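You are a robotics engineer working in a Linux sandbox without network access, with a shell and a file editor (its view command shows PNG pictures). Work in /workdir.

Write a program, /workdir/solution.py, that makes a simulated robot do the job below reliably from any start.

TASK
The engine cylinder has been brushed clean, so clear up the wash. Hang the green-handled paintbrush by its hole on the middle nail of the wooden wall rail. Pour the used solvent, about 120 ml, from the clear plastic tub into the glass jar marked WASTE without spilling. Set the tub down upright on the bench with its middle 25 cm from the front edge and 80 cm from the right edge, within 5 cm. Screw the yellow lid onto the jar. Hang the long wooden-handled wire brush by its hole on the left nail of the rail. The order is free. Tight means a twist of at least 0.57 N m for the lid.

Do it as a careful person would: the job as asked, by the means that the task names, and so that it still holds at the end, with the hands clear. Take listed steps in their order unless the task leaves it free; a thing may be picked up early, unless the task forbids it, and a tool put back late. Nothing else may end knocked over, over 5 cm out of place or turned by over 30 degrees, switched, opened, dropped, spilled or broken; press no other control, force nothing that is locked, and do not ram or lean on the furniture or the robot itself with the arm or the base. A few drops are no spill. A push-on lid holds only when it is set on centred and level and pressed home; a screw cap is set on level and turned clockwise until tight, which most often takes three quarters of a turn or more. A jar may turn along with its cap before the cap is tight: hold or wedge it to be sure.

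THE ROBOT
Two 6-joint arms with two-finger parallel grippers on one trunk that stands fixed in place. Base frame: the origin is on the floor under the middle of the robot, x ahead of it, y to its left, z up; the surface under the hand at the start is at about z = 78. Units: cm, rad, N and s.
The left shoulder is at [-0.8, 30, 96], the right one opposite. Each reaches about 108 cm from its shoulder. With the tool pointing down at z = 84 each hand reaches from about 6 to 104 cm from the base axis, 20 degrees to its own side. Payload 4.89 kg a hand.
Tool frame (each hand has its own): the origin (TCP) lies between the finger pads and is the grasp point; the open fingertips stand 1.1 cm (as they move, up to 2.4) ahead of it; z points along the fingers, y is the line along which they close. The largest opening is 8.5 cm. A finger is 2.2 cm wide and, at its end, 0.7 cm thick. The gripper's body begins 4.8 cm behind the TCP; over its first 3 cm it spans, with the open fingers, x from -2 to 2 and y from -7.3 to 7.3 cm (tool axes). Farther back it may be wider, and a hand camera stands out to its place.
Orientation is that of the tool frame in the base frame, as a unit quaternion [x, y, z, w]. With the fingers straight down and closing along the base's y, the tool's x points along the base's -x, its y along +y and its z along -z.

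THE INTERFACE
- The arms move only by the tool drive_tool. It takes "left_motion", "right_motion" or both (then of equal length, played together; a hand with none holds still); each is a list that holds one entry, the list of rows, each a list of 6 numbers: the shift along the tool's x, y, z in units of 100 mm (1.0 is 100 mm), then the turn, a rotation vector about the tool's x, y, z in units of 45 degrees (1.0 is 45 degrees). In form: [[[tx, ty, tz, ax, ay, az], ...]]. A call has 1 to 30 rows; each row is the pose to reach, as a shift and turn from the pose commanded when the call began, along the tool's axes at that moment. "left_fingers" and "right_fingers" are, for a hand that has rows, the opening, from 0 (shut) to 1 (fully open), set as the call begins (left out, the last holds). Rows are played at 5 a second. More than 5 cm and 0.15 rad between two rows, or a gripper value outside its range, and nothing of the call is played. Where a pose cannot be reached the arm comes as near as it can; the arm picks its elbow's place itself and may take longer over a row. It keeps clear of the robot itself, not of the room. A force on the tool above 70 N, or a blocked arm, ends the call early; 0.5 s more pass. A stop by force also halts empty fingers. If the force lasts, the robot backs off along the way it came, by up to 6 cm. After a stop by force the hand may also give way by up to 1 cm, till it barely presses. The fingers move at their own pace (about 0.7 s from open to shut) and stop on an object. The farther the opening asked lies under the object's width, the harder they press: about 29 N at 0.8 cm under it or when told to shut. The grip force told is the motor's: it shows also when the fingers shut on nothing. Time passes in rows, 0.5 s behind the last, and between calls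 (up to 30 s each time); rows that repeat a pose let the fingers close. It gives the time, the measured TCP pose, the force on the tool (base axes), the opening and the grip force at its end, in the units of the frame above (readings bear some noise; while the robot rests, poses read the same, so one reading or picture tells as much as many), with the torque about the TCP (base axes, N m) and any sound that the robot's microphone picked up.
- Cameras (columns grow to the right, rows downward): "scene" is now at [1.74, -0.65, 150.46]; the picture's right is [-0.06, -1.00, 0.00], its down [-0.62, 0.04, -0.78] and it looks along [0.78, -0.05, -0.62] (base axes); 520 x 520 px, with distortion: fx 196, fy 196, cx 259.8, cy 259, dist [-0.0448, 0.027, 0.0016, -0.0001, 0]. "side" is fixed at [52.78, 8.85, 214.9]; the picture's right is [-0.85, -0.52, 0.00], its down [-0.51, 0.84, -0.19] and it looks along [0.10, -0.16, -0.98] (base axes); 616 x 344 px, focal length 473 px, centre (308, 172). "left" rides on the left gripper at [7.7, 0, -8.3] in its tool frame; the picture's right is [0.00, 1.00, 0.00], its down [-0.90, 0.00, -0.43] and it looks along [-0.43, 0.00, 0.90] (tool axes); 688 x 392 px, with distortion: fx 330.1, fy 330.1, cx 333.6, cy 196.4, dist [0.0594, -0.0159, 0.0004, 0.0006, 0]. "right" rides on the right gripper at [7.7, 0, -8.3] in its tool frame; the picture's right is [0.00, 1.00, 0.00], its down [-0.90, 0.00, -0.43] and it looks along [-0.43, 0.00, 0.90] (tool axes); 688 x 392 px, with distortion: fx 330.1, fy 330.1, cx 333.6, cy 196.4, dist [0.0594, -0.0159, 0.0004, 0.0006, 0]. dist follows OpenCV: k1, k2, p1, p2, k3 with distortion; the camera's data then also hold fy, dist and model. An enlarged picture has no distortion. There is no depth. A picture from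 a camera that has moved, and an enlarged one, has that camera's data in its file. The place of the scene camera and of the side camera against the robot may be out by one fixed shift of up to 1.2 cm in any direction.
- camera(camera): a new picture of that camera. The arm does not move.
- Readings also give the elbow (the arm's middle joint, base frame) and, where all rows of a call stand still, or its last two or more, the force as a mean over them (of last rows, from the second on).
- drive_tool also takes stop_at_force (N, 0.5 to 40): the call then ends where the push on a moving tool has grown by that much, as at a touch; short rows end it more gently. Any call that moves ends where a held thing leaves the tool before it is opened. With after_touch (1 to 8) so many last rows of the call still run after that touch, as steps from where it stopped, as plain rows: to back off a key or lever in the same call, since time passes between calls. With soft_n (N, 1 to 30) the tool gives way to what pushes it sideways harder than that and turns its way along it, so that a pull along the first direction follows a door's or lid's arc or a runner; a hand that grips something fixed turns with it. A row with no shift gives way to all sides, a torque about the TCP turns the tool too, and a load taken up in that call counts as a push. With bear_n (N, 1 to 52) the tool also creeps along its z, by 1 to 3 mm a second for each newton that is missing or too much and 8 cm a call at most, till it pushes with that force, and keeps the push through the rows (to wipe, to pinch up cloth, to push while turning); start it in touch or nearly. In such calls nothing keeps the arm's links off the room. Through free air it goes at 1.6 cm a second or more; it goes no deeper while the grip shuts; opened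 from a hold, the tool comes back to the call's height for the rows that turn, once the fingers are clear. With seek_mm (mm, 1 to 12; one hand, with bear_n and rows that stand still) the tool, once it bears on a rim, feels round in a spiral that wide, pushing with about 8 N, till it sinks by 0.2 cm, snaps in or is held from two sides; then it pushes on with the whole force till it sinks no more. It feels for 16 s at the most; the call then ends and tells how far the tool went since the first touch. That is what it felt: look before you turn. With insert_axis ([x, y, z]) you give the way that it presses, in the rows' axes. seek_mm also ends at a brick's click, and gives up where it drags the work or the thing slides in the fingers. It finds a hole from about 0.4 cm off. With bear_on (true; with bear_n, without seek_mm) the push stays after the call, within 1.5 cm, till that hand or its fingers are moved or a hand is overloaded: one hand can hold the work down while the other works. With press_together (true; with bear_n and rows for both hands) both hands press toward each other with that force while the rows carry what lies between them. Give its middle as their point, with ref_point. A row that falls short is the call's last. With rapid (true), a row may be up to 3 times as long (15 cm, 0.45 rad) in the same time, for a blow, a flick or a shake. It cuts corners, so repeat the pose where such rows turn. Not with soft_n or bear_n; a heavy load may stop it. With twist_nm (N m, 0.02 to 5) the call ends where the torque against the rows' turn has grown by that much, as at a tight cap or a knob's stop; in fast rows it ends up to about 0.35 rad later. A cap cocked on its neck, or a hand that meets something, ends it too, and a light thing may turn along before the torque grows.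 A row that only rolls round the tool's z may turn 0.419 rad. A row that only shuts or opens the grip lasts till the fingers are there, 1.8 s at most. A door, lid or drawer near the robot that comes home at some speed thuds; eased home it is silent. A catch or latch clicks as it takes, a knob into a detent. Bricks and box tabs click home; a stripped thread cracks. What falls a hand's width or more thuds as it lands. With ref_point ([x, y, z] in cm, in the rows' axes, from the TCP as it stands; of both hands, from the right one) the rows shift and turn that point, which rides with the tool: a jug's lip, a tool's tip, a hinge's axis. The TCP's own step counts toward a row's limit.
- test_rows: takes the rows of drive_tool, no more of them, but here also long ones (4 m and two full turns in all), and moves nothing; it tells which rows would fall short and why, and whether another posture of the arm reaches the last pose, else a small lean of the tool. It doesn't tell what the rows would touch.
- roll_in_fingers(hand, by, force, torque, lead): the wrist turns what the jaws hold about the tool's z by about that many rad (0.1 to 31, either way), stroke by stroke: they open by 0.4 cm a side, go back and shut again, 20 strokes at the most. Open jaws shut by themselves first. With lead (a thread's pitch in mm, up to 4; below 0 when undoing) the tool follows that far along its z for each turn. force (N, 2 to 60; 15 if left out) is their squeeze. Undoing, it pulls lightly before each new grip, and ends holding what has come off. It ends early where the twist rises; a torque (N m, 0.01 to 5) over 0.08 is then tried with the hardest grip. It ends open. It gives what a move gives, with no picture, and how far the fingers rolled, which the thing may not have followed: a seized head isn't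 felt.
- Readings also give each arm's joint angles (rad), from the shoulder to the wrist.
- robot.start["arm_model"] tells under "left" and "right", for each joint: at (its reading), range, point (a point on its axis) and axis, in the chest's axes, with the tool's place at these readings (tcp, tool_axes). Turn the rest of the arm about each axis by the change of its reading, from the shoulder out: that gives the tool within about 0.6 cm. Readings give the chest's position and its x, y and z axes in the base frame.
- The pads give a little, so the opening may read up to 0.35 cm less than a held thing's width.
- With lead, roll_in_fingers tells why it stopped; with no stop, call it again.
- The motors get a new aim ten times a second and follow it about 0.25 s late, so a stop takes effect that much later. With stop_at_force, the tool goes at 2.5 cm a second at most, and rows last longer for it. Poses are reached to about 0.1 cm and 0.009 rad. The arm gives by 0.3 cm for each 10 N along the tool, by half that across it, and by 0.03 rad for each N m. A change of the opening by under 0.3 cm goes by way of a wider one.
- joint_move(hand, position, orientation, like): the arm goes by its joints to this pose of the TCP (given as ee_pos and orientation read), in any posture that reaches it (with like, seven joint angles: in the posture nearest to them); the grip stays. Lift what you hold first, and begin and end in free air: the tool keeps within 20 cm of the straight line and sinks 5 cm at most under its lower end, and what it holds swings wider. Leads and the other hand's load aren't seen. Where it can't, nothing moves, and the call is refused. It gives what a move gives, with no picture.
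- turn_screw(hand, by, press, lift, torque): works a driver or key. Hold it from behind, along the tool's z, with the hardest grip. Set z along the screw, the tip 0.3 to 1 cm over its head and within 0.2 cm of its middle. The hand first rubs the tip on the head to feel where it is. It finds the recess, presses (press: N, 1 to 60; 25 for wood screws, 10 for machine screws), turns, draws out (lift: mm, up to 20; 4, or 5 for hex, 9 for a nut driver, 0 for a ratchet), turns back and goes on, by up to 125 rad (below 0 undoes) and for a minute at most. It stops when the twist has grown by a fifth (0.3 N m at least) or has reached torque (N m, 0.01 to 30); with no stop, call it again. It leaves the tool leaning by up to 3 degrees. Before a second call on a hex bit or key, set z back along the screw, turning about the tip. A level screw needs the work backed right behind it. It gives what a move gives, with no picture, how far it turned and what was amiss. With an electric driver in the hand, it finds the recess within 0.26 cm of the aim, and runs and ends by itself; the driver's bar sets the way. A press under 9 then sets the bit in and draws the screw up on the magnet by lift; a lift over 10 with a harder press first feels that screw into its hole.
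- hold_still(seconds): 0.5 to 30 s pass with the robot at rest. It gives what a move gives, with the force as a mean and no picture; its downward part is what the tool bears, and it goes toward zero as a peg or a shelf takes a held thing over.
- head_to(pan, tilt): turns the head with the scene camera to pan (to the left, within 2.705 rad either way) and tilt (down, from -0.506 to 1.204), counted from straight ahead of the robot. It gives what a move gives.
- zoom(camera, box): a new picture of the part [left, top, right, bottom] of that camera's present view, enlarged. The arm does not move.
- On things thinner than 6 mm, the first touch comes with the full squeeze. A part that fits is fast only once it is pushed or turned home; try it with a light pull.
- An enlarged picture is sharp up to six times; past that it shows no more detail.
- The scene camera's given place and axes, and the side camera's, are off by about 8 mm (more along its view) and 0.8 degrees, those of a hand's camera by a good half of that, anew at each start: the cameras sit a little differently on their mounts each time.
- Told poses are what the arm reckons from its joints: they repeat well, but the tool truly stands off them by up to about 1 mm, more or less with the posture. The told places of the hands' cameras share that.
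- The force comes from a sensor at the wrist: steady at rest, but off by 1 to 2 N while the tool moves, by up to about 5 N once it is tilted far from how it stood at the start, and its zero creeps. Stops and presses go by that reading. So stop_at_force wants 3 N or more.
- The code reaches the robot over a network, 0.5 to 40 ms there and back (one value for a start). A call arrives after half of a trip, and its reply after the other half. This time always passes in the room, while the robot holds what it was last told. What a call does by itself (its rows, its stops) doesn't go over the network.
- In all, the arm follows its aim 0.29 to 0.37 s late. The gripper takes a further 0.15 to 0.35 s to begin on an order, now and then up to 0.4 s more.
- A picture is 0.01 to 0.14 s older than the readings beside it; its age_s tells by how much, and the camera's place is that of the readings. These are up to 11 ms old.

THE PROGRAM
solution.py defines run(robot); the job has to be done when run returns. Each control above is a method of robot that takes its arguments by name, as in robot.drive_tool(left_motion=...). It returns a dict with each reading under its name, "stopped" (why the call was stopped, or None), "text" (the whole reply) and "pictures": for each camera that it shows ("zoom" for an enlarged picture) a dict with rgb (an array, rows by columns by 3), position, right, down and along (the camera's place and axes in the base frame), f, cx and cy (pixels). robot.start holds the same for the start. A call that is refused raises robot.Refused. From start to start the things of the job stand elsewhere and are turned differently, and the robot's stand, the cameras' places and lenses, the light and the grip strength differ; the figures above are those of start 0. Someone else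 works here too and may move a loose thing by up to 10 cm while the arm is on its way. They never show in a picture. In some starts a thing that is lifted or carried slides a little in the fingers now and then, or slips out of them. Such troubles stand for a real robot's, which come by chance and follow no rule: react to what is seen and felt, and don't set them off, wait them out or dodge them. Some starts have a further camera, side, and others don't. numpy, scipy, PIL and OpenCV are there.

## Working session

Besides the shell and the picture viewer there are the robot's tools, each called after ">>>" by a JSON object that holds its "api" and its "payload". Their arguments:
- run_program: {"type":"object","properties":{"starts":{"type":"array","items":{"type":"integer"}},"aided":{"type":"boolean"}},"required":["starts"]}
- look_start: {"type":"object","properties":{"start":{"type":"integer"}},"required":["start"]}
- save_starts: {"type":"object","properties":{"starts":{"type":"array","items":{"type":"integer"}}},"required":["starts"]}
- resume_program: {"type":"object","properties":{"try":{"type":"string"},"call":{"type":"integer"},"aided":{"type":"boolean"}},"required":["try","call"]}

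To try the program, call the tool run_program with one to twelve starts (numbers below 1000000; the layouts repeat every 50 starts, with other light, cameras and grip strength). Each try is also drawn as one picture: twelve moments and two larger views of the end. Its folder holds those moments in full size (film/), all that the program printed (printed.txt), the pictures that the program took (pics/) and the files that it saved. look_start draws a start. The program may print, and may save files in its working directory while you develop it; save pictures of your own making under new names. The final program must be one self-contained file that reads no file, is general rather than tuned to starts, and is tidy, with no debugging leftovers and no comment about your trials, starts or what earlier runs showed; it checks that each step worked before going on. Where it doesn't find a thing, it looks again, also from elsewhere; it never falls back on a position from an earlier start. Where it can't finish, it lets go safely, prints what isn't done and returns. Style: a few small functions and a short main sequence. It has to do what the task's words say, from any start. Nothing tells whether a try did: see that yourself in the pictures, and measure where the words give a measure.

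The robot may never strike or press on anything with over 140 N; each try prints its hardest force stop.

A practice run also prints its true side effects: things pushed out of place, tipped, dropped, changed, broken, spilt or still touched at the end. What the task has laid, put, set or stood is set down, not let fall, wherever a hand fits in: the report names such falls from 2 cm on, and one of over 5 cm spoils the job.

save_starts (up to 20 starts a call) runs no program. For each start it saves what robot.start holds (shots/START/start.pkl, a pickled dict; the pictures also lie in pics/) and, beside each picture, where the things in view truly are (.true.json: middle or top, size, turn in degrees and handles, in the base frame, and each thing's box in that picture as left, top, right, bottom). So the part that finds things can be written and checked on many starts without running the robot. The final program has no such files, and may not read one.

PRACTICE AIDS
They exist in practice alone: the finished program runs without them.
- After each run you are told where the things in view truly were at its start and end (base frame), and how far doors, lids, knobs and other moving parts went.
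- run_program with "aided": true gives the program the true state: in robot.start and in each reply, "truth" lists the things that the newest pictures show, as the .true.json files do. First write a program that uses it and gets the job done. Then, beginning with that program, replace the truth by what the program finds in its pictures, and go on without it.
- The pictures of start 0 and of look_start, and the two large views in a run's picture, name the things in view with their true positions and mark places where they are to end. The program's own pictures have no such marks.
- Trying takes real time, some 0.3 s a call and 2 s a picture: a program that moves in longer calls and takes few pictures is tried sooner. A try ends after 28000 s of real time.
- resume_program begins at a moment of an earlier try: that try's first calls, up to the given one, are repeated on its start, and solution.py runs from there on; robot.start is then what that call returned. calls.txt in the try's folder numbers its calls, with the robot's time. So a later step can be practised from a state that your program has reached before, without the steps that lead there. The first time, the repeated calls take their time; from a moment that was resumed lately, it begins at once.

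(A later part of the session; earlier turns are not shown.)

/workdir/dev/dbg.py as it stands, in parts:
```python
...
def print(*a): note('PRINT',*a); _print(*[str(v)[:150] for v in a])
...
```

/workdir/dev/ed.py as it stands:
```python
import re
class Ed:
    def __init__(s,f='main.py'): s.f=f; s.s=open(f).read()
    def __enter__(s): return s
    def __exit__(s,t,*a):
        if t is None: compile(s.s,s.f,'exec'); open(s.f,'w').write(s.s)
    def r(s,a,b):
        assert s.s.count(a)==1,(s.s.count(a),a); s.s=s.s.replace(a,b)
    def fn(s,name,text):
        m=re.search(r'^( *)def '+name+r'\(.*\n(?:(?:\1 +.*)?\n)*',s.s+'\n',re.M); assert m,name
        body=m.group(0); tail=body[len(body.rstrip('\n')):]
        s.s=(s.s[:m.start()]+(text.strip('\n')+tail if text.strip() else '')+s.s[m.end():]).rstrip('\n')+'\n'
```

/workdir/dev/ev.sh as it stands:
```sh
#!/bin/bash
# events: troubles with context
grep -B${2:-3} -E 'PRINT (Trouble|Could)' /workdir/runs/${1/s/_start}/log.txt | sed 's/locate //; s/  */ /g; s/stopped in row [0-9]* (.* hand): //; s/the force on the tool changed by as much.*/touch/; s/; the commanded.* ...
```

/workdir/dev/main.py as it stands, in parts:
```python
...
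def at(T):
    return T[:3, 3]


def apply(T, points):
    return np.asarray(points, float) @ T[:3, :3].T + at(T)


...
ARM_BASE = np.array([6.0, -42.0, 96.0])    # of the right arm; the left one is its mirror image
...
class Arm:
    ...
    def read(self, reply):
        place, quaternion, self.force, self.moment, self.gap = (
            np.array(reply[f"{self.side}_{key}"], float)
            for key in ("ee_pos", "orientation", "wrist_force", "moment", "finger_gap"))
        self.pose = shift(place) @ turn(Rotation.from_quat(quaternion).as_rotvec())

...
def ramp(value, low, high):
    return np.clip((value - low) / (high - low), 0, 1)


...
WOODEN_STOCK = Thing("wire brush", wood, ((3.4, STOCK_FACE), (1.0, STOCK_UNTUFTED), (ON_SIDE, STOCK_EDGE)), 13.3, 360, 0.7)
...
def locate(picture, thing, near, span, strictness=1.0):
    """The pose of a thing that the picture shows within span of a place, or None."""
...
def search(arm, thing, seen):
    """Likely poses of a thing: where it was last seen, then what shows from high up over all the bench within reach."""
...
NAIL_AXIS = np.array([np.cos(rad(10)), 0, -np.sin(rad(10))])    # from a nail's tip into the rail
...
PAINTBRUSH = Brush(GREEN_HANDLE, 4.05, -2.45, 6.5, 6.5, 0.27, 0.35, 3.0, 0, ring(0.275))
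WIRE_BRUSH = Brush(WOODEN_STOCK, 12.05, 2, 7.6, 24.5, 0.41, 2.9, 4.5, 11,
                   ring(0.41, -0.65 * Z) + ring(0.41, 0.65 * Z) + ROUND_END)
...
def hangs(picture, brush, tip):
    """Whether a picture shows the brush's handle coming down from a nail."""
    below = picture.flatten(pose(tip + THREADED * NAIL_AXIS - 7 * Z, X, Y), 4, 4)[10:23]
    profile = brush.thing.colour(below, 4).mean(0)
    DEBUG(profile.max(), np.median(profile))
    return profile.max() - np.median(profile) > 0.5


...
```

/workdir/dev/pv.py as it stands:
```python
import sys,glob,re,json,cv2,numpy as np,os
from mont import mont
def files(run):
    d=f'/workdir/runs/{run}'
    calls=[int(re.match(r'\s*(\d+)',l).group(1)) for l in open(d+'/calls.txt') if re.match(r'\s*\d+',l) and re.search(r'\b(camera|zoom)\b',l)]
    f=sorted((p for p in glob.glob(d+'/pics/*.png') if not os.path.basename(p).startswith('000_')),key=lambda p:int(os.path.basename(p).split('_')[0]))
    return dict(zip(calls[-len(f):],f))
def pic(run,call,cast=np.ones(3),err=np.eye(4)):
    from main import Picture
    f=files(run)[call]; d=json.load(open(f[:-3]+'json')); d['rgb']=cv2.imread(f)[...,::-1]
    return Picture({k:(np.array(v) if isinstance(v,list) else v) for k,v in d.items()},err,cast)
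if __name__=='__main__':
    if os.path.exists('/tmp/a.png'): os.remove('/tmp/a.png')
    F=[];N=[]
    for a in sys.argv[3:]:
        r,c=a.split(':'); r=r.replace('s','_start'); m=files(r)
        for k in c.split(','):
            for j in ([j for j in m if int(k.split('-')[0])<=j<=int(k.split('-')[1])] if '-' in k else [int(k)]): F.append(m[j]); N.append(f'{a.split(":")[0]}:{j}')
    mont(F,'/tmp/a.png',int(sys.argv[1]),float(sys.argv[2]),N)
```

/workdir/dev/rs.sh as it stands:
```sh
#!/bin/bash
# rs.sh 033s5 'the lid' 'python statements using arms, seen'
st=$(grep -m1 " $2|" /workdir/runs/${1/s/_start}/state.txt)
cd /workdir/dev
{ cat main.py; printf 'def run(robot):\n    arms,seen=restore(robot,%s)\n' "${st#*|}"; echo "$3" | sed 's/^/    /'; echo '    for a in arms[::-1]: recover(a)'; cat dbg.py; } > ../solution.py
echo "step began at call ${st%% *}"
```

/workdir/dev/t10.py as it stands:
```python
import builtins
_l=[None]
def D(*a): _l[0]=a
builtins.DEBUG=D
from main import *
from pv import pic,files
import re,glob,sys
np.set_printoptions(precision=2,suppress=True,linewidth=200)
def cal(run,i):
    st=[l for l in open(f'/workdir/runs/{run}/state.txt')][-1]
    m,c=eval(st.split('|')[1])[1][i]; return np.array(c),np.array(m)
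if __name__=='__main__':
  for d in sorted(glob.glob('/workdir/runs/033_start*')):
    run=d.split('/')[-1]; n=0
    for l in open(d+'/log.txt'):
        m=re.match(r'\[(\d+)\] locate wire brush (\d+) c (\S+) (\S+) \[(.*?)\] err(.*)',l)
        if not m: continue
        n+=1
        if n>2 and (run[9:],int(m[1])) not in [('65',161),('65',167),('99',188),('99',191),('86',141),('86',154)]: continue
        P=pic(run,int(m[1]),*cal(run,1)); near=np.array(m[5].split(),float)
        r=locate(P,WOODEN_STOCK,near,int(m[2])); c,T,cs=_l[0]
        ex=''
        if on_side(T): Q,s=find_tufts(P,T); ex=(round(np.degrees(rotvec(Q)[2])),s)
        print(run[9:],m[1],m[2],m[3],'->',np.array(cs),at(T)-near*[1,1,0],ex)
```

>>> {"api": "resume_program", "payload": {"try": "045_start168", "call": 160, "aided": true}}

```text
start 168: the program ran to its end; ended at 717 s after 124 calls; force stops 0; side effects: none; picture: runs/046_start168/film.png
truly, at the start (base frame, cm): pale bristled brush middle [79.3, -17.4, 84.1], turned 54.0 degrees; middle nail top [99.5, 3.0, 130.4], turned -90.0 degrees; wash tub middle [84.7, -17.8, 80.7], turned -144.0 degrees; waste jar middle [60.8, -35.6, 84.9], turned -84.0 degrees; wash bench top [62.3, 5.0, 78.0], turned -90.0 degrees; wire brush middle [44.2, 19.9, 80.0], turned 177.0 degrees; left nail top [99.5, 14.0, 130.4], turned -90.0 degrees
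truly, at the end (base frame, cm): pale bristled brush middle [99.6, 3.1, 122.8], turned 175.0 degrees; middle nail top [99.5, 3.0, 130.4], turned -90.0 degrees; wash tub middle [84.7, -17.8, 80.7], turned -144.0 degrees; waste jar middle [60.8, -35.6, 84.9], turned -84.0 degrees; wash bench top [62.3, 5.0, 78.0], turned -90.0 degrees; wire brush middle [100.1, 13.9, 117.7], turned -174.0 degrees; left nail top [99.5, 14.0, 130.4], turned -90.0 degrees; vice jaw middle [21.9, -64.0, 85.0], slid to 0.0 (shut 0.0, open 8.0)
truly, parts that move: parts scale tare button slides from 0 (shut) to 2 (open) mm: -0 at the start, -0 to -0 on the way, -0 at the end; vice jaw slides from 0 (shut) to 80 (open) mm: 0 at the start, 0 to 0 on the way, 0 at the end; top spares chest drawer slides from 0 (shut) to 315 (open) mm: 0 at the start, 0 to 0 on the way, 0 at the end; second spares chest drawer slides from 0 (shut) to 315 (open) mm: 0 at the start, 0 to 0 on the way, 0 at the end
With the right hand: the wire brush is nowhere to be seen
```

```bash
cd /workdir/dev; grep -E 'locate|PRINT|# thread|# hangs' ../runs/046_start168/log.txt | sed 's/  */ /g' | cut -c1-120; ./rs.sh 045s163 'the wire brush' "[recover(a) for a in arms]; attempt('the wire brush',hang,arms,seen,WIRE_BRUSH)"
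```

```text
[8] # hangs 0.00 0.00
[16] locate wire brush 13 c 0.54 NONE [ 66.53 -19.44 79. ] err [ 30.33 -64.54 -121.5 ] 0.43 0.54 0.19
[19] locate wire brush 45 c 0.63 ok [ 79.8 -12.53 79. ] err [ 43.6 -57.63 58.5 ] 0.60 0.63 0.34
[22] locate wire brush 13 c 0.62 NONE [ 79.83 -12.45 79. ] err [ 43.63 -57.55 58.5 ] 0.55 0.62 0.34
[25] locate wire brush 45 c 0.61 ok [ 79.72 -12.44 79. ] err [ 43.52 -57.54 58.5 ] 0.60 0.61 0.34
[28] locate wire brush 13 c 0.62 NONE [ 79.83 -12.45 79. ] err [ 43.63 -57.55 58.5 ] 0.54 0.62 0.33
[31] locate wire brush 45 c 0.60 ok [ 79.75 -12.5 79. ] err [ 43.55 -57.6 58.5 ] 0.56 0.60 0.33
[34] locate wire brush 13 c 0.62 NONE [ 79.86 -12.5 79. ] err [ 43.66 -57.6 58.5 ] 0.55 0.62 0.34
[37] locate wire brush 45 c 0.67 ok [ 69.11 -17.8 79. ] err [ 32.91 -62.9 -123. ] 0.62 0.67 0.37
[40] locate wire brush 13 c 0.63 NONE [ 79.86 -12.41 79. ] err [ 43.66 -57.51 58.5 ] 0.56 0.63 0.34
[43] locate wire brush 45 c 0.66 ok [ 79.92 -12.47 79. ] err [ 43.72 -57.57 58.5 ] 0.59 0.66 0.35
[46] locate wire brush 13 c 0.63 NONE [ 79.83 -12.45 79. ] err [ 43.63 -57.55 58.5 ] 0.54 0.63 0.34
[49] locate wire brush 45 c 0.49 NONE [ 82.1 -68.12 79. ] err [ 45.9 -113.22 -170. ] 0.43 0.49 0.39
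[49] PRINT With the right hand: the wire brush is nowhere to be seen
[54] locate wire brush 13 c 0.49 NONE [ 73.92 -15.86 79. ] err [ 37.72 -60.96 -121.5 ] 0.37 0.49 0.28
[57] locate wire brush 45 c 0.57 ok [ 87.52 -43.5 79. ] err [ 51.32 -88.6 20.5 ] 0.42 0.57 0.33
[60] locate wire brush 13 c 0.54 NONE [ 80.23 -52.7 81.4 ] err [ 44.03 -97.8 -22. ] 0.54 0.51 0.30
[63] locate wire brush 45 c 0.81 ok [28.11 48.94 79. ] err [ -8.09 3.84 -178.5 ] 0.70 0.81 0.59
[67] locate wire brush 13 c 0.87 ok [35.02 44.84 79.5 ] err [-1.18 -0.26 1. ] 0.55 0.69 0.87
[70] locate wire brush 13 c 0.88 ok [35.57 44.56 79.5 ] err [-0.63 -0.54 1. ] 0.58 0.70 0.88
[88] locate wire brush 13 c 0.90 ok [49.7 28.02 81.4 ] err [-0.1 -0.18 -0.5 ] 0.90 0.74 0.44
[90] locate wire brush 13 c 0.90 ok [49.64 28.06 81.4 ] err [-0.16 -0.14 -0.5 ] 0.90 0.75 0.45
[113] # thread [ 2.55 0.09 -0.44] [7.53 0.04 0.43] [-0.01 -7.72 0.09]
[120] # hangs 1.00 0.00
step began at call 108
```

>>> {"api": "resume_program", "payload": {"try": "045_start163", "call": 128, "aided": true}}

```text
start 163: the program ran to its end; ended at 717 s after 163 calls; force stops 0; side effects: none; picture: runs/047_start163/film.png
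truly, at the start (base frame, cm): pale bristled brush middle [84.3, -27.4, 84.1], turned 54.0 degrees; middle nail top [104.5, -7.0, 130.4], turned -90.0 degrees; wash tub middle [89.7, -27.8, 80.7], turned -144.0 degrees; waste jar middle [60.0, -25.5, 84.9], turned -174.0 degrees; wash bench top [67.2, -5.0, 78.0], turned -90.0 degrees; wire brush middle [61.9, 25.5, 80.0], turned 86.0 degrees; left nail top [104.5, 4.0, 130.4], turned -90.0 degrees
truly, at the end (base frame, cm): pale bristled brush middle [104.5, -7.0, 122.8], turned -173.0 degrees; middle nail top [104.5, -7.0, 130.4], turned -90.0 degrees; wash tub middle [89.7, -27.8, 80.7], turned -144.0 degrees; waste jar middle [60.0, -25.5, 84.9], turned -174.0 degrees; wash bench top [67.2, -5.0, 78.0], turned -90.0 degrees; wire brush middle [104.0, 4.1, 117.8], turned 12.0 degrees; left nail top [104.5, 4.0, 130.4], turned -90.0 degrees; vice jaw middle [26.9, -74.0, 85.0], slid to 0.0 (shut 0.0, open 8.0)
truly, parts that move: parts scale tare button slides from 0 (shut) to 2 (open) mm: -0 at the start, -0 to -0 on the way, -0 at the end; vice jaw slides from 0 (shut) to 80 (open) mm: 0 at the start, 0 to 0 on the way, 0 at the end; top spares chest drawer slides from 0 (shut) to 315 (open) mm: 0 at the start, 0 to 0 on the way, 0 at the end
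Trouble with the wire brush: the left arm did not get through (stopped in row 9 (left hand): the held thing left the tool; the commanded pose is now t
Trouble with the wire brush: the left arm did not get through (stopped in row 9 (left hand): the held thing left the tool; the commanded pose is now t
Trouble with the wire brush: the left arm did not get through (stopped in row 10 (left hand): the held thing left the tool; the commanded pose is now 
Trouble with the wire brush: the left arm did not get through (stopped in row 9 (left hand): the held thing left the tool; the commanded pose is now t
```

```bash
cd /workdir/dev; grep -E 'locate|PRINT|# thread|# hangs' ../runs/047_start163/log.txt | sed 's/  */ /g' | cut -c1-120
```

```text
[10] # hangs 0.00 0.00
[20] locate wire brush 13 c 0.85 ok [61.52 25.24 79.5 ] err [ -0.78 -0.16 179.5 ] 0.65 0.75 0.85
[24] locate wire brush 13 c 0.87 ok [61.47 24.92 79.5 ] err [ -0.83 -0.48 179.5 ] 0.60 0.72 0.87
[31] PRINT Trouble with the wire brush: the left arm did not get through (stopped in row 9 (left hand): the held thing l
[39] # hangs 0.00 0.00
[48] locate wire brush 13 c 0.88 ok [61.56 24.55 79.5 ] err [ -0.84 -0.65 178.5 ] 0.61 0.74 0.88
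[55] PRINT Trouble with the wire brush: the left arm did not get through (stopped in row 9 (left hand): the held thing l
[63] # hangs 0.00 0.00
[72] locate wire brush 13 c 0.87 ok [62.17 24.3 79.5 ] err [ -0.83 -0.6 179.5 ] 0.63 0.74 0.87
[80] PRINT Trouble with the wire brush: the left arm did not get through (stopped in row 10 (left hand): the held thing 
[88] # hangs 0.00 0.00
[97] locate wire brush 13 c 0.67 NONE [64.8 20.94 79. ] err [-0.5 -0.26 0.5 ] 0.66 0.67 0.54
[100] locate wire brush 45 c 0.75 ok [64.87 20.76 79. ] err [-0.43 -0.44 -0.5 ] 0.71 0.75 0.46
[103] locate wire brush 13 c 0.79 ok [64.89 20.85 79. ] err [-0.41 -0.35 0.5 ] 0.61 0.79 0.46
[106] locate wire brush 13 c 0.81 ok [65. 20.91 79. ] err [-0.3 -0.29 0. ] 0.58 0.81 0.46
[111] PRINT Trouble with the wire brush: the left arm did not get through (stopped in row 9 (left hand): the held thing 
[118] # hangs 0.00 0.00
[127] locate wire brush 13 c 0.80 ok [64.88 20.49 79. ] err [-0.42 -0.51 -0.5 ] 0.61 0.80 0.44
[130] locate wire brush 13 c 0.82 ok [64.96 20.61 79. ] err [-0.34 -0.39 0. ] 0.58 0.82 0.46
[152] # thread [ 2.48 -0.03 -0.46] [7.28 0.04 2.69] [-0.01 -7.94 0.09]
[159] # hangs 1.00 0.00
```

```bash
cd /workdir/dev; cat > t20.py <<'E'
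from t10 import *
from t10 import _l
import main
def wood2(rgb, scale):
    r, g, b = cv2.split(rgb)
    return np.minimum(ramp((r - b) / (r + 60), 0.08, 0.2), ramp((r - g) / (r + 60), 0.03, 0.085))
W2=WOODEN_STOCK._replace(colour=wood2)
R=[]
for d in sorted(glob.glob('/workdir/runs/04[125]_start*')):
    run=d.split('/')[-1]; L=open(d+'/log.txt').read()
    m=re.search(r'\[(\d+)\] locate tub 13 c \S+ ok \[(.*?)\]',L); tub=np.array(m[2].split(),float)
    m=re.search(r'\[(\d+)\] locate paintbrush 13 c',L)
    P=pic(run,int(m[1]),*cal(run,0)); row=[]
    for th in (WOODEN_STOCK,W2): locate(P,th,tub+[-7,4,0],10); row.append(_l[0][0])
    for m in list(re.finditer(r'\[(\d+)\] locate wire brush 13 c \S+ ok \[(.*?)\]',L))[1:3]:
        P=pic(run,int(m[1]),*cal(run,1))
        for th in (WOODEN_STOCK,W2): locate(P,th,np.array(m[2].split(),float),2); row.append(_l[0][0])
    R.append(row)
R=np.array(R); print(len(R)); print(np.percentile(R,[0,10,50,90,100],axis=0))
E
python3 t20.py
```

```text
34
[[0.55 0.42 0.72 0.76 0.79 0.77]
 [0.57 0.44 0.76 0.77 0.86 0.8 ]
 [0.61 0.48 0.8  0.81 0.89 0.89]
 [0.64 0.52 0.83 0.84 0.91 0.91]
 [0.65 0.54 0.86 0.86 0.91 0.92]]
```

```bash
cd /workdir/dev; cat > t21.py <<'E'
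from t10 import *
from t10 import _l
def wood2(rgb, scale):
    r, g, b = cv2.split(rgb)
    return np.minimum(ramp((r - b) / (r + 60), 0.08, 0.2), ramp((r - g) / (r + 60), 0.03, 0.085))
W2=WOODEN_STOCK._replace(colour=wood2)
for run,base,calls in (('045_start173',None,(156,159,162)),('047_start163','045_start163',(20,24,97,100,103,106)),('046_start168','045_start168',(63,67,70,37,43)),('042_start150',None,(54,))):
    L=open(f'../runs/{run}/log.txt').read()
    for c in calls:
        m=re.search(r'\[%d\] locate wire brush \d+ c \S+ \S+ \[(.*?)\]'%c,L)
        try: F=files(run); k=c if base is None else c+min(F)-1
        except Exception as e: print(e)
        P=pic(run,k,*cal(base or run,1)); o=[]
        for th in (WOODEN_STOCK,W2): locate(P,th,np.array(m[1].split(),float),3); o.append(np.array(_l[0][2]))
        print(run,c,*o)
H=[]
for d in sorted(glob.glob('/workdir/runs/04[125]_start*')):
    run=d.split('/')[-1]; L=open(d+'/log.txt').read()
    ms=re.findall(r'\[(\d+)\] # hangs 1',L)
    if len(ms)<2: continue
    st=eval([l for l in open(d+'/state.txt')][-1].split('|')[1])[0]
    P=pic(run,int(ms[1]),*cal(run,1)); hangs(P,WIRE_BRUSH._replace(thing=W2),np.array(st['rail'])+11*Y-4.7*NAIL_AXIS); H.append(_l[0])
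print(np.percentile(H,[0,10,50,100],axis=0))
E
python3 t21.py
```

```text
045_start173 156 [0.57 0.72 0.47] [0.54 0.77 0.44]
045_start173 159 [0.64 0.79 0.47] [0.57 0.8  0.44]
045_start173 162 [0.6  0.83 0.43] [0.54 0.82 0.41]
047_start163 20 [0.65 0.75 0.85] [0.59 0.69 0.84]
047_start163 24 [0.6  0.72 0.87] [0.56 0.67 0.86]
047_start163 97 [0.64 0.67 0.53] [0.6  0.73 0.49]
047_start163 100 [0.71 0.75 0.45] [0.6  0.78 0.42]
047_start163 103 [0.61 0.79 0.46] [0.52 0.77 0.42]
047_start163 106 [0.57 0.81 0.46] [0.5  0.77 0.42]
046_start168 63 [0.52 0.81 0.44] [0.49 0.77 0.48]
046_start168 67 [0.55 0.7  0.87] [0.52 0.66 0.85]
046_start168 70 [0.58 0.7  0.88] [0.54 0.65 0.86]
046_start168 37 [0.5  0.59 0.36] [0.34 0.47 0.28]
046_start168 43 [0.46 0.58 0.33] [0.33 0.41 0.26]
042_start150 54 [0.42 0.59 0.37] [0.31 0.38 0.24]
[[1. 0.]
 [1. 0.]
 [1. 0.]
 [1. 0.]]
```

```bash
cd /workdir/dev; python3 - <<'E'
from ed import Ed
with Ed() as e:
    e.r("ramp((r - b) / (r + 60), 0.06, 0.16), ramp((r - g) / (r + 60), 0.01, 0.06)","ramp((r - b) / (r + 60), 0.08, 0.2), ramp((r - g) / (r + 60), 0.03, 0.085)")
    e.r("13.3, 360, 0.7)","13.3, 360, 0.66)")
    e.r('''        if place is not None:
            yield place''','''        if place is not None and norm(at(place) - apply(arm.mirror, ARM_BASE)) < 95:
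            yield place''')
    e.r('''up to ten times; tells whether it worked."""
    for _ in range(10):''','''again and again; tells whether it worked."""
    for _ in range(14):''')
E
cat main.py dbg.py > ../solution.py; python3 -m py_compile ../solution.py; cp main.py main_v5.py
```

```text
(no output)
```

>>> {"api": "run_program", "payload": {"starts": [174,175,176,177,178,179,180,181,182,183,184,185]}}

```text
start 174: the program ran to its end; ended at 726 s after 307 calls; force stops 0; side effects: none; picture: runs/048_start174/film.png
truly, at the start (base frame, cm): pale bristled brush middle [84.3, -22.4, 84.1], turned 54.0 degrees; middle nail top [104.5, -2.0, 130.4], turned -90.0 degrees; wash tub middle [89.7, -22.8, 80.7], turned -144.0 degrees; waste jar middle [64.6, -38.9, 84.9], turned 97.0 degrees; wash bench top [67.3, 0.0, 78.0], turned -90.0 degrees; wire brush middle [56.4, 20.3, 80.0], turned 177.0 degrees; left nail top [104.5, 9.0, 130.4], turned -90.0 degrees
truly, at the end (base frame, cm): pale bristled brush middle [104.9, -2.1, 122.7], turned -167.0 degrees; middle nail top [104.5, -2.0, 130.4], turned -90.0 degrees; wash tub middle [52.0, -0.7, 80.7], turned 179.0 degrees; waste jar middle [64.6, -38.8, 84.9], turned 93.0 degrees; wash bench top [67.3, 0.0, 78.0], turned -90.0 degrees; wire brush middle [105.1, 9.1, 117.7], turned 177.0 degrees; left nail top [104.5, 9.0, 130.4], turned -90.0 degrees; vice jaw middle [27.0, -69.0, 85.0], slid to 0.0 (shut 0.0, open 8.0); lid middle [64.6, -38.8, 91.4], turned -8.0 degrees
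truly, parts that move: parts scale tare button slides from 0 (shut) to 2 (open) mm: -0 at the start, -0 to -0 on the way, -0 at the end; vice jaw slides from 0 (shut) to 80 (open) mm: 0 at the start, 0 to 0 on the way, 0 at the end
Trouble with the wire brush: the left arm did not get through (stopped in row 13 (left hand): the held thing left the tool; the commanded pose is now 
The wash is cleared up.

start 175: the program ran to its end; ended at 645 s after 292 calls; force stops 0; side effects: none; picture: runs/048_start175/film.png
truly, at the start (base frame, cm): pale bristled brush middle [79.3, -22.4, 84.1], turned 54.0 degrees; middle nail top [99.5, -2.0, 130.4], turned -90.0 degrees; wash tub middle [84.7, -22.8, 80.7], turned -144.0 degrees; waste jar middle [55.9, -42.2, 84.9], turned -173.0 degrees; wash bench top [62.2, 0.0, 78.0], turned -90.0 degrees; wire brush middle [38.4, 19.1, 80.0], turned 24.0 degrees; left nail top [99.5, 9.0, 130.4], turned -90.0 degrees
truly, at the end (base frame, cm): pale bristled brush middle [99.7, -2.1, 122.7], turned -165.0 degrees; middle nail top [99.5, -2.0, 130.4], turned -90.0 degrees; wash tub middle [46.6, 0.1, 80.7], turned -180.0 degrees; waste jar middle [55.8, -41.9, 84.9], turned -175.0 degrees; wash bench top [62.2, 0.0, 78.0], turned -90.0 degrees; wire brush middle [100.0, 9.0, 117.7], turned -178.0 degrees; left nail top [99.5, 9.0, 130.4], turned -90.0 degrees; lid middle [55.8, -41.9, 91.4], turned -15.0 degrees; vice jaw middle [21.9, -69.0, 85.0], slid to 0.0 (shut 0.0, open 8.0)
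truly, parts that move: parts scale tare button slides from 0 (shut) to 2 (open) mm: -0 at the start, -0 to -0 on the way, -0 at the end; vice jaw slides from 0 (shut) to 80 (open) mm: 0 at the start, 0 to 0 on the way, 0 at the end; top spares chest drawer slides from 0 (shut) to 315 (open) mm: 0 at the start, 0 to 0 on the way, 0 at the end
The wash is cleared up.

start 176: the program ran to its end; ended at 643 s after 288 calls; force stops 0; side effects: none; picture: runs/048_start176/film.png
truly, at the start (base frame, cm): pale bristled brush middle [79.3, -17.4, 84.1], turned 54.0 degrees; middle nail top [99.5, 3.0, 130.4], turned -90.0 degrees; wash tub middle [84.7, -17.8, 80.7], turned -144.0 degrees; waste jar middle [63.6, -28.1, 84.9], turned -89.0 degrees; wash bench top [62.3, 5.0, 78.0], turned -90.0 degrees; wire brush middle [54.4, 30.9, 80.0], turned 95.0 degrees; left nail top [99.5, 14.0, 130.4], turned -90.0 degrees
truly, at the end (base frame, cm): pale bristled brush middle [99.6, 3.0, 122.8], turned -180.0 degrees; middle nail top [99.5, 3.0, 130.4], turned -90.0 degrees; wash tub middle [47.0, 5.2, 80.7], turned 180.0 degrees; waste jar middle [63.6, -28.0, 84.9], turned -95.0 degrees; wash bench top [62.3, 5.0, 78.0], turned -90.0 degrees; wire brush middle [100.0, 14.0, 117.7], turned -178.0 degrees; left nail top [99.5, 14.0, 130.4], turned -90.0 degrees; vice jaw middle [21.9, -64.0, 85.0], slid to 0.0 (shut 0.0, open 8.0)
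truly, parts that move: parts scale tare button slides from 0 (shut) to 2 (open) mm: -0 at the start, -0 to -0 on the way, -0 at the end; vice jaw slides from 0 (shut) to 80 (open) mm: 0 at the start, 0 to 0 on the way, 0 at the end
The wash is cleared up.

start 177: the program ran to its end; ended at 1513 s after 585 calls; force stops 0; side effects: none; picture: runs/048_start177/film.png
truly, at the start (base frame, cm): pale bristled brush middle [79.3, -22.4, 84.1], turned 54.0 degrees; middle nail top [99.5, -2.0, 130.4], turned -90.0 degrees; wash tub middle [84.7, -22.8, 80.7], turned -144.0 degrees; waste jar middle [54.7, -31.3, 84.9], turned -81.0 degrees; wash bench top [62.2, 0.0, 78.0], turned -90.0 degrees; wire brush middle [64.1, 4.9, 80.0], turned 89.0 degrees; left nail top [99.5, 9.0, 130.4], turned -90.0 degrees
truly, at the end (base frame, cm): pale bristled brush middle [99.5, -2.0, 122.8], turned -179.0 degrees; middle nail top [99.5, -2.0, 130.4], turned -90.0 degrees; wash tub middle [46.9, 0.1, 80.7], turned 179.0 degrees; waste jar middle [54.8, -31.3, 84.9], turned -85.0 degrees; wash bench top [62.2, 0.0, 78.0], turned -90.0 degrees; wire brush middle [29.4, 33.8, 79.8], turned 34.0 degrees; left nail top [99.5, 9.0, 130.4], turned -90.0 degrees; lid middle [54.8, -31.3, 91.4], turned -6.0 degrees; vice jaw middle [21.9, -69.0, 85.0], slid to 0.0 (shut 0.0, open 8.0)
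truly, parts that move: parts scale tare button slides from 0 (shut) to 2 (open) mm: -0 at the start, -0 to -0 on the way, -0 at the end; vice jaw slides from 0 (shut) to 80 (open) mm: 0 at the start, 0 to 0 on the way, 0 at the end; top spares chest drawer slides from 0 (shut) to 315 (open) mm: 0 at the start, 0 to 0 on the way, 0 at the end
Trouble with the wire brush: the left arm did not get through (stopped in row 8 (left hand): the held thing left the tool; the commanded pose is now t
Trouble with the wire brush: the left arm did not get through (stopped in row 15 (left hand): the held thing left the tool; the commanded pose is now 
Trouble with the wire brush: the left arm did not get through (stopped in row 21 (left hand): the held thing left the tool; the commanded pose is now 
Trouble with the wire brush: the grip missed
Trouble with the wire brush: the grip missed
Trouble with the wire brush: the grip missed
Trouble with the wire brush: the grip missed
Trouble with the wire brush: the grip missed
Trouble with the wire brush: the grip missed
Trouble with the wire brush: the grip missed
Trouble with the wire brush: the grip missed
Trouble with the wire brush: the grip missed
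Trouble with the wire brush: the grip missed
Trouble with the wire brush: the grip missed
Not done: hanging the wire brush

start 178: the program ran to its end; ended at 741 s after 320 calls; force stops 0; side effects: none; picture: runs/048_start178/film.png
truly, at the start (base frame, cm): pale bristled brush middle [79.3, -27.4, 84.1], turned 54.0 degrees; middle nail top [99.5, -7.0, 130.4], turned -90.0 degrees; wash tub middle [84.7, -27.8, 80.7], turned -144.0 degrees; waste jar middle [66.5, -46.1, 84.9], turned 62.0 degrees; wash bench top [62.2, -5.0, 78.0], turned -90.0 degrees; wire brush middle [44.8, 26.0, 80.0], turned -57.0 degrees; left nail top [99.5, 4.0, 130.4], turned -90.0 degrees
truly, at the end (base frame, cm): pale bristled brush middle [99.7, -7.0, 122.7], turned 169.0 degrees; middle nail top [99.5, -7.0, 130.4], turned -90.0 degrees; wash tub middle [47.0, -4.8, 80.7], turned 180.0 degrees; waste jar middle [66.6, -46.1, 84.9], turned 55.0 degrees; wash bench top [62.2, -5.0, 78.0], turned -90.0 degrees; wire brush middle [100.2, 4.0, 117.7], turned -179.0 degrees; left nail top [99.5, 4.0, 130.4], turned -90.0 degrees; lid middle [66.6, -46.1, 91.4], turned -11.0 degrees; vice jaw middle [21.9, -74.0, 85.0], slid to 0.0 (shut 0.0, open 8.0)
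truly, parts that move: parts scale tare button slides from 0 (shut) to 2 (open) mm: -0 at the start, -0 to -0 on the way, -0 at the end; vice jaw slides from 0 (shut) to 80 (open) mm: 0 at the start, 0 to 0 on the way, 0 at the end; top spares chest drawer slides from 0 (shut) to 315 (open) mm: 0 at the start, 0 to 0 on the way, 0 at the end; second spares chest drawer slides from 0 (shut) to 315 (open) mm: 0 at the start, 0 to 0 on the way, 0 at the end
The wash is cleared up.

start 179: the program ran to its end; ended at 625 s after 275 calls; force stops 0; side effects: none; picture: runs/048_start179/film.png
truly, at the start (base frame, cm): pale bristled brush middle [79.3, -22.4, 84.1], turned 54.0 degrees; middle nail top [99.5, -2.0, 130.4], turned -90.0 degrees; wash tub middle [84.7, -22.8, 80.7], turned -144.0 degrees; waste jar middle [58.9, -17.6, 84.9], turned -129.0 degrees; wash bench top [62.2, 0.0, 78.0], turned -90.0 degrees; wire brush middle [63.0, 29.0, 80.0], turned 105.0 degrees; left nail top [99.5, 9.0, 130.4], turned -90.0 degrees
truly, at the end (base frame, cm): pale bristled brush middle [99.5, -2.1, 122.8], turned -166.0 degrees; middle nail top [99.5, -2.0, 130.4], turned -90.0 degrees; wash tub middle [47.0, 0.3, 80.7], turned -180.0 degrees; waste jar middle [59.0, -17.5, 84.9], turned -148.0 degrees; wash bench top [62.2, 0.0, 78.0], turned -90.0 degrees; wire brush middle [100.2, 9.0, 117.7], turned -177.0 degrees; left nail top [99.5, 9.0, 130.4], turned -90.0 degrees; vice jaw middle [21.9, -69.0, 85.0], slid to 0.0 (shut 0.0, open 8.0)
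truly, parts that move: parts scale tare button slides from 0 (shut) to 2 (open) mm: -0 at the start, -0 to -0 on the way, -0 at the end; vice jaw slides from 0 (shut) to 80 (open) mm: 0 at the start, 0 to 0 on the way, 0 at the end
The wash is cleared up.

start 180: the program ran to its end; ended at 691 s after 294 calls; force stops 0; side effects: none; picture: runs/048_start180/film.png
truly, at the start (base frame, cm): pale bristled brush middle [79.3, -22.4, 84.1], turned 54.0 degrees; middle nail top [99.5, -2.0, 130.4], turned -90.0 degrees; wash tub middle [84.7, -22.8, 80.7], turned -144.0 degrees; waste jar middle [59.3, -21.3, 84.9], turned -43.0 degrees; wash bench top [62.2, 0.0, 78.0], turned -90.0 degrees; wire brush middle [49.1, 17.8, 80.0], turned -162.0 degrees; left nail top [99.5, 9.0, 130.4], turned -90.0 degrees
truly, at the end (base frame, cm): pale bristled brush middle [99.3, -1.9, 122.8], turned 171.0 degrees; middle nail top [99.5, -2.0, 130.4], turned -90.0 degrees; wash tub middle [47.1, 0.4, 80.7], turned -180.0 degrees; waste jar middle [59.2, -21.2, 84.9], turned -47.0 degrees; wash bench top [62.2, 0.0, 78.0], turned -90.0 degrees; wire brush middle [100.2, 8.9, 117.7], turned -174.0 degrees; left nail top [99.5, 9.0, 130.4], turned -90.0 degrees; vice jaw middle [21.9, -69.0, 85.0], slid to 0.0 (shut 0.0, open 8.0)
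truly, parts that move: parts scale tare button slides from 0 (shut) to 2 (open) mm: -0 at the start, -0 to -0 on the way, -0 at the end; vice jaw slides from 0 (shut) to 80 (open) mm: 0 at the start, 0 to 0 on the way, 0 at the end
Trouble with the wire brush: the left arm did not get through (stopped in row 8 (left hand): the held thing left the tool; the commanded pose is now t
The wash is cleared up.

start 181: the program ran to its end; ended at 678 s after 288 calls; force stops 0; side effects: none; picture: runs/048_start181/film.png
truly, at the start (base frame, cm): pale bristled brush middle [79.3, -22.4, 84.1], turned 54.0 degrees; middle nail top [99.5, -2.0, 130.4], turned -90.0 degrees; wash tub middle [84.7, -22.8, 80.7], turned -144.0 degrees; waste jar middle [53.8, -19.8, 84.9], turned 5.0 degrees; wash bench top [62.2, 0.0, 78.0], turned -90.0 degrees; wire brush middle [35.6, 22.4, 80.0], turned -24.0 degrees; left nail top [99.5, 9.0, 130.4], turned -90.0 degrees
truly, at the end (base frame, cm): pale bristled brush middle [99.5, -2.1, 122.8], turned -174.0 degrees; middle nail top [99.5, -2.0, 130.4], turned -90.0 degrees; wash tub middle [47.1, 0.2, 80.7], turned 180.0 degrees; waste jar middle [53.2, -19.4, 84.9], turned -2.0 degrees; wash bench top [62.2, 0.0, 78.0], turned -90.0 degrees; wire brush middle [100.0, 9.0, 117.7], turned -178.0 degrees; left nail top [99.5, 9.0, 130.4], turned -90.0 degrees; vice jaw middle [21.9, -69.0, 85.0], slid to 0.0 (shut 0.0, open 8.0)
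truly, parts that move: parts scale tare button slides from 0 (shut) to 2 (open) mm: -0 at the start, -0 to -0 on the way, -0 at the end; vice jaw slides from 0 (shut) to 80 (open) mm: 0 at the start, 0 to 0 on the way, 0 at the end; top spares chest drawer slides from 0 (shut) to 315 (open) mm: 0 at the start, 0 to 0 on the way, 0 at the end
The wash is cleared up.

start 182: the program ran to its end; ended at 643 s after 280 calls; force stops 0; side effects: none; picture: runs/048_start182/film.png
truly, at the start (base frame, cm): pale bristled brush middle [79.3, -22.4, 84.1], turned 54.0 degrees; middle nail top [99.5, -2.0, 130.4], turned -90.0 degrees; wash tub middle [84.7, -22.8, 80.7], turned -144.0 degrees; waste jar middle [51.2, -37.9, 84.9], turned 49.0 degrees; wash bench top [62.2, 0.0, 78.0], turned -90.0 degrees; wire brush middle [47.9, 25.5, 80.0], turned -93.0 degrees; left nail top [99.5, 9.0, 130.4], turned -90.0 degrees
truly, at the end (base frame, cm): pale bristled brush middle [99.4, -1.9, 122.8], turned 178.0 degrees; middle nail top [99.5, -2.0, 130.4], turned -90.0 degrees; wash tub middle [47.0, 0.3, 80.7], turned -180.0 degrees; waste jar middle [51.3, -37.8, 84.9], turned 40.0 degrees; wash bench top [62.2, 0.0, 78.0], turned -90.0 degrees; wire brush middle [100.2, 9.0, 117.7], turned -180.0 degrees; left nail top [99.5, 9.0, 130.4], turned -90.0 degrees; lid middle [51.3, -37.8, 91.4], turned 2.0 degrees; vice jaw middle [21.9, -69.0, 85.0], slid to 0.0 (shut 0.0, open 8.0)
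truly, parts that move: parts scale tare button slides from 0 (shut) to 2 (open) mm: -0 at the start, -0 to -0 on the way, -0 at the end; vice jaw slides from 0 (shut) to 80 (open) mm: 0 at the start, 0 to 0 on the way, 0 at the end; top spares chest drawer slides from 0 (shut) to 315 (open) mm: 0 at the start, 0 to 0 on the way, 0 at the end
The wash is cleared up.

start 183: the program ran to its end; ended at 626 s after 285 calls; force stops 0; side effects: none; picture: runs/048_start183/film.png
truly, at the start (base frame, cm): pale bristled brush middle [79.3, -22.4, 84.1], turned 54.0 degrees; middle nail top [99.5, -2.0, 130.4], turned -90.0 degrees; wash tub middle [84.7, -22.8, 80.7], turned -144.0 degrees; waste jar middle [62.3, -41.6, 84.9], turned -77.0 degrees; wash bench top [62.3, 0.0, 78.0], turned -90.0 degrees; wire brush middle [56.7, 31.0, 80.0], turned -3.0 degrees; left nail top [99.5, 9.0, 130.4], turned -90.0 degrees
truly, at the end (base frame, cm): pale bristled brush middle [99.4, -2.1, 122.8], turned -173.0 degrees; middle nail top [99.5, -2.0, 130.4], turned -90.0 degrees; wash tub middle [46.8, 0.1, 80.7], turned 180.0 degrees; waste jar middle [62.4, -41.4, 84.9], turned -82.0 degrees; wash bench top [62.3, 0.0, 78.0], turned -90.0 degrees; wire brush middle [100.1, 9.0, 117.7], turned -177.0 degrees; left nail top [99.5, 9.0, 130.4], turned -90.0 degrees; lid middle [62.4, -41.4, 91.4], turned -13.0 degrees; vice jaw middle [22.0, -69.0, 85.0], slid to 0.0 (shut 0.0, open 8.0)
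truly, parts that move: parts scale tare button slides from 0 (shut) to 2 (open) mm: -0 at the start, -0 to -0 on the way, -0 at the end; vice jaw slides from 0 (shut) to 80 (open) mm: 0 at the start, 0 to 0 on the way, 0 at the end; top spares chest drawer slides from 0 (shut) to 315 (open) mm: 0 at the start, 0 to 0 on the way, 0 at the end
The wash is cleared up.

start 184: the program ran to its end; ended at 1058 s after 426 calls; force stops 0; side effects: none; picture: runs/048_start184/film.png
truly, at the start (base frame, cm): pale bristled brush middle [79.3, -22.4, 84.1], turned 54.0 degrees; middle nail top [99.5, -2.0, 130.4], turned -90.0 degrees; wash tub middle [84.7, -22.8, 80.7], turned -144.0 degrees; waste jar middle [65.0, -43.4, 84.9], turned 90.0 degrees; wash bench top [62.2, 0.0, 78.0], turned -90.0 degrees; wire brush middle [70.3, 34.9, 80.0], turned 162.0 degrees; left nail top [99.5, 9.0, 130.4], turned -90.0 degrees
truly, at the end (base frame, cm): pale bristled brush middle [99.5, -2.0, 122.8], turned -169.0 degrees; middle nail top [99.5, -2.0, 130.4], turned -90.0 degrees; wash tub middle [46.8, 0.1, 80.7], turned -180.0 degrees; waste jar middle [65.0, -43.3, 84.9], turned 85.0 degrees; wash bench top [62.2, 0.0, 78.0], turned -90.0 degrees; wire brush middle [99.1, 9.1, 117.8], turned 8.0 degrees; left nail top [99.5, 9.0, 130.4], turned -90.0 degrees; lid middle [65.0, -43.3, 91.4], turned -13.0 degrees; vice jaw middle [21.9, -69.0, 85.0], slid to 0.0 (shut 0.0, open 8.0)
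truly, parts that move: parts scale tare button slides from 0 (shut) to 2 (open) mm: -0 at the start, -0 to -0 on the way, -0 at the end; vice jaw slides from 0 (shut) to 80 (open) mm: 0 at the start, 0 to 0 on the way, 0 at the end
Trouble with the wire brush: the left arm did not get through (stopped in row 10 (left hand): the held thing left the tool; the commanded pose is now 
Trouble with the wire brush: it slipped out of the fingers
With the left hand: the wire brush is nowhere to be seen
With the right hand: the wire brush is nowhere to be seen
Trouble with the wire brush: the wire brush is not to be found within reach
The wash is cleared up.

start 185: the program ran to its end; ended at 815 s after 362 calls; force stops 0; side effects: none; picture: runs/048_start185/film.png
truly, at the start (base frame, cm): pale bristled brush middle [79.3, -22.4, 84.1], turned 54.0 degrees; middle nail top [99.5, -2.0, 130.4], turned -90.0 degrees; wash tub middle [84.7, -22.8, 80.7], turned -144.0 degrees; waste jar middle [57.8, -34.0, 84.9], turned -128.0 degrees; wash bench top [62.2, 0.0, 78.0], turned -90.0 degrees; wire brush middle [55.1, 37.3, 80.0], turned -99.0 degrees; left nail top [99.5, 9.0, 130.4], turned -90.0 degrees
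truly, at the end (base frame, cm): pale bristled brush middle [99.5, -2.0, 122.8], turned -168.0 degrees; middle nail top [99.5, -2.0, 130.4], turned -90.0 degrees; wash tub middle [47.0, -0.4, 80.7], turned 180.0 degrees; waste jar middle [58.6, -34.0, 84.9], turned -135.0 degrees; wash bench top [62.2, 0.0, 78.0], turned -90.0 degrees; wire brush middle [100.1, 9.0, 117.7], turned -178.0 degrees; left nail top [99.5, 9.0, 130.4], turned -90.0 degrees; lid middle [58.6, -34.0, 91.4], turned -12.0 degrees; vice jaw middle [21.9, -69.0, 85.0], slid to 0.0 (shut 0.0, open 8.0)
truly, parts that move: parts scale tare button slides from 0 (shut) to 2 (open) mm: -0 at the start, -0 to -0 on the way, -0 at the end; vice jaw slides from 0 (shut) to 80 (open) mm: 0 at the start, 0 to 0 on the way, 0 at the end; top spares chest drawer slides from 0 (shut) to 315 (open) mm: 0 at the start, 0 to 0 on the way, 0 at the end
Trouble with the wire brush: the left arm did not get through (stopped in row 9 (left hand): the held thing left the tool; the commanded pose is now t
The wash is cleared up.
```

```bash
cd /workdir/dev; ./ev.sh 048s177 7 | sed -n '25,42p'; grep 'locate wire' ../runs/048_start184/log.txt | sed -n '6,34p' | sed 's/locate wire brush//; s/  */ /g' | cut -c1-80; { sed 's/12.05, 2, 7.6, 24.5/12.05, 2, 6.5, 24.5/; s/^    tub = paintbrush and .*/    tub = False/; s/for _ in range(14):$/for _ in range(14 if "what" not in dir() else 1):/' main.py; cat dbg.py; } > ../solution.py; grep -n -E '6.5, 24.5|tub = False|not in dir' ../solution.py
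```

```text
[225] . l 11 t 604.00 [25.57 31.18 103.85] F [-0.7 1.1 0.5] gap 8.51 0.10
[226] . l 7 t 606.10 [25.43 31.08 94.69] F [-0.3 0.9 0.3] gap 8.51 0.10
[227] wire brush 13 c 0.78 ok [29.13 33.41 79. ] err 0.47 0.78 0.43
[228] . l 7 t 610.40 [25.61 30.99 87.72] F [0.0 0.8 0.2] gap 4.51 0.00
[229] . l 17 t 613.70 [25.65 31.01 82.57] F [-0.6 0.3 0.2] gap 4.51 0.00 !! left hand out of reach approached as far as the arm ca
[230] . l 1 t 614.60 [25.65 31.01 82.57] F [-0.6 0.3 0.6] gap 4.51 0.10
[231] . l 4 t 616.60 [25.65 31.01 82.57] F [-0.4 0.3 0.3] gap 0.00 33.00
[231] ! the wire brush: the grip missed
[248] . l 11 t 668.70 [25.6 31.14 104.0] F [-0.3 0.5 0.5] gap 8.51 0.10
[249] . l 7 t 670.80 [25.58 31.18 94.71] F [-0.4 0.3 0.0] gap 8.51 0.10
[250] wire brush 13 c 0.78 ok [29.24 33.46 79. ] err 0.46 0.78 0.43
[251] . l 7 t 675.00 [25.78 31.11 87.79] F [-0.2 -0.1 0.2] gap 4.51 0.00
[252] . l 17 t 678.50 [25.83 31.05 82.37] F [0.1 -0.2 0.6] gap 4.51 0.00 !! left hand out of reach approached as far as the arm ca
[253] . l 1 t 679.40 [25.82 31.05 82.37] F [0.0 0.2 0.4] gap 4.51 0.10
[254] . l 4 t 681.50 [25.82 31.05 82.37] F [-0.3 0.3 0.4] gap 0.00 33.00
[254] ! the wire brush: the grip missed
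[271] . l 11 t 733.30 [25.56 31.16 104.06] F [-0.5 0.6 -0.5] gap 8.51 0.10
[272] . l 7 t 735.40 [25.57 31.17 94.7] F [-0.7 0.4 0.0] gap 8.51 0.00
[143] 13 c 0.82 ok [73.78 34.2 81.4 ] err 0.82 0.79 0.49
[147] 13 c 0.85 ok [74.09 34.18 81.4 ] err 0.85 0.69 0.44
[173] 13 c 0.04 NONE [87.79 22.48 79. ] err 0.02 0.04 0.03
[176] 45 c 0.71 ok [94.84 -3.51 81.4 ] err 0.71 0.67 0.52
[179] 45 c 0.32 NONE [ 85.66 -14.58 79. ] err 0.23 0.32 0.18
[182] 45 c 0.57 ok [96.57 -6.19 79. ] err 0.52 0.57 0.23
[185] 45 c 0.40 NONE [ 73.36 -21.08 79. ] err 0.27 0.40 0.24
[188] 45 c 0.58 ok [94.26 -4.88 81.4 ] err 0.58 0.58 0.36
[191] 45 c 0.45 NONE [50.13 80.06 79. ] err 0.40 0.45 0.37
[196] 13 c 0.12 NONE [86.3 23.65 79. ] err 0.06 0.12 0.05
[199] 45 c 0.40 NONE [77.13 78.79 79. ] err 0.33 0.40 0.25
[202] 45 c 0.52 NONE [ 79.92 -17.8 79. ] err 0.47 0.52 0.38
[205] 45 c 0.59 ok [97.24 -6.37 79. ] err 0.51 0.59 0.28
[208] 45 c 0.34 NONE [ 73.38 -46.68 79. ] err 0.23 0.34 0.22
[211] 45 c 0.55 ok [ 79.92 -17.8 79. ] err 0.54 0.55 0.29
[214] 13 c 0.48 NONE [ 73.92 -20.69 79. ] err 0.40 0.48 0.28
[217] 45 c 0.54 ok [ 82.48 -73.78 79. ] err 0.40 0.54 0.35
[220] 13 c 0.33 NONE [ 70.68 -69.75 79. ] err 0.26 0.33 0.20
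[233] 13 c 0.33 NONE [ 70.64 -69.7 79. ] err 0.26 0.33 0.21
[236] 45 c 0.44 NONE [ 77.46 -60.11 79. ] err 0.26 0.44 0.21
[239] 45 c 0.51 NONE [ 73.97 -20.83 79. ] err 0.45 0.51 0.37
[242] 45 c 0.59 ok [ 96.38 -18.24 79. ] err 0.51 0.59 0.28
[245] 13 c 0.75 ok [97.14 -6.37 79. ] err 0.56 0.75 0.47
[248] 13 c 0.75 ok [97.07 -6.17 79. ] err 0.58 0.75 0.49
[268] 13 c 0.82 ok [49.77 0.22 79. ] err 0.54 0.82 0.42
[270] 13 c 0.83 ok [49.77 0.22 79. ] err 0.55 0.83 0.41
580:WIRE_BRUSH = Brush(WOODEN_STOCK, 12.05, 2, 6.5, 24.5, 0.41, 2.9, 4.5, 11,
938:    for _ in range(14 if "what" not in dir() else 1):
1042:    for _ in range(14 if "what" not in dir() else 1):
1058:    tub = False
```

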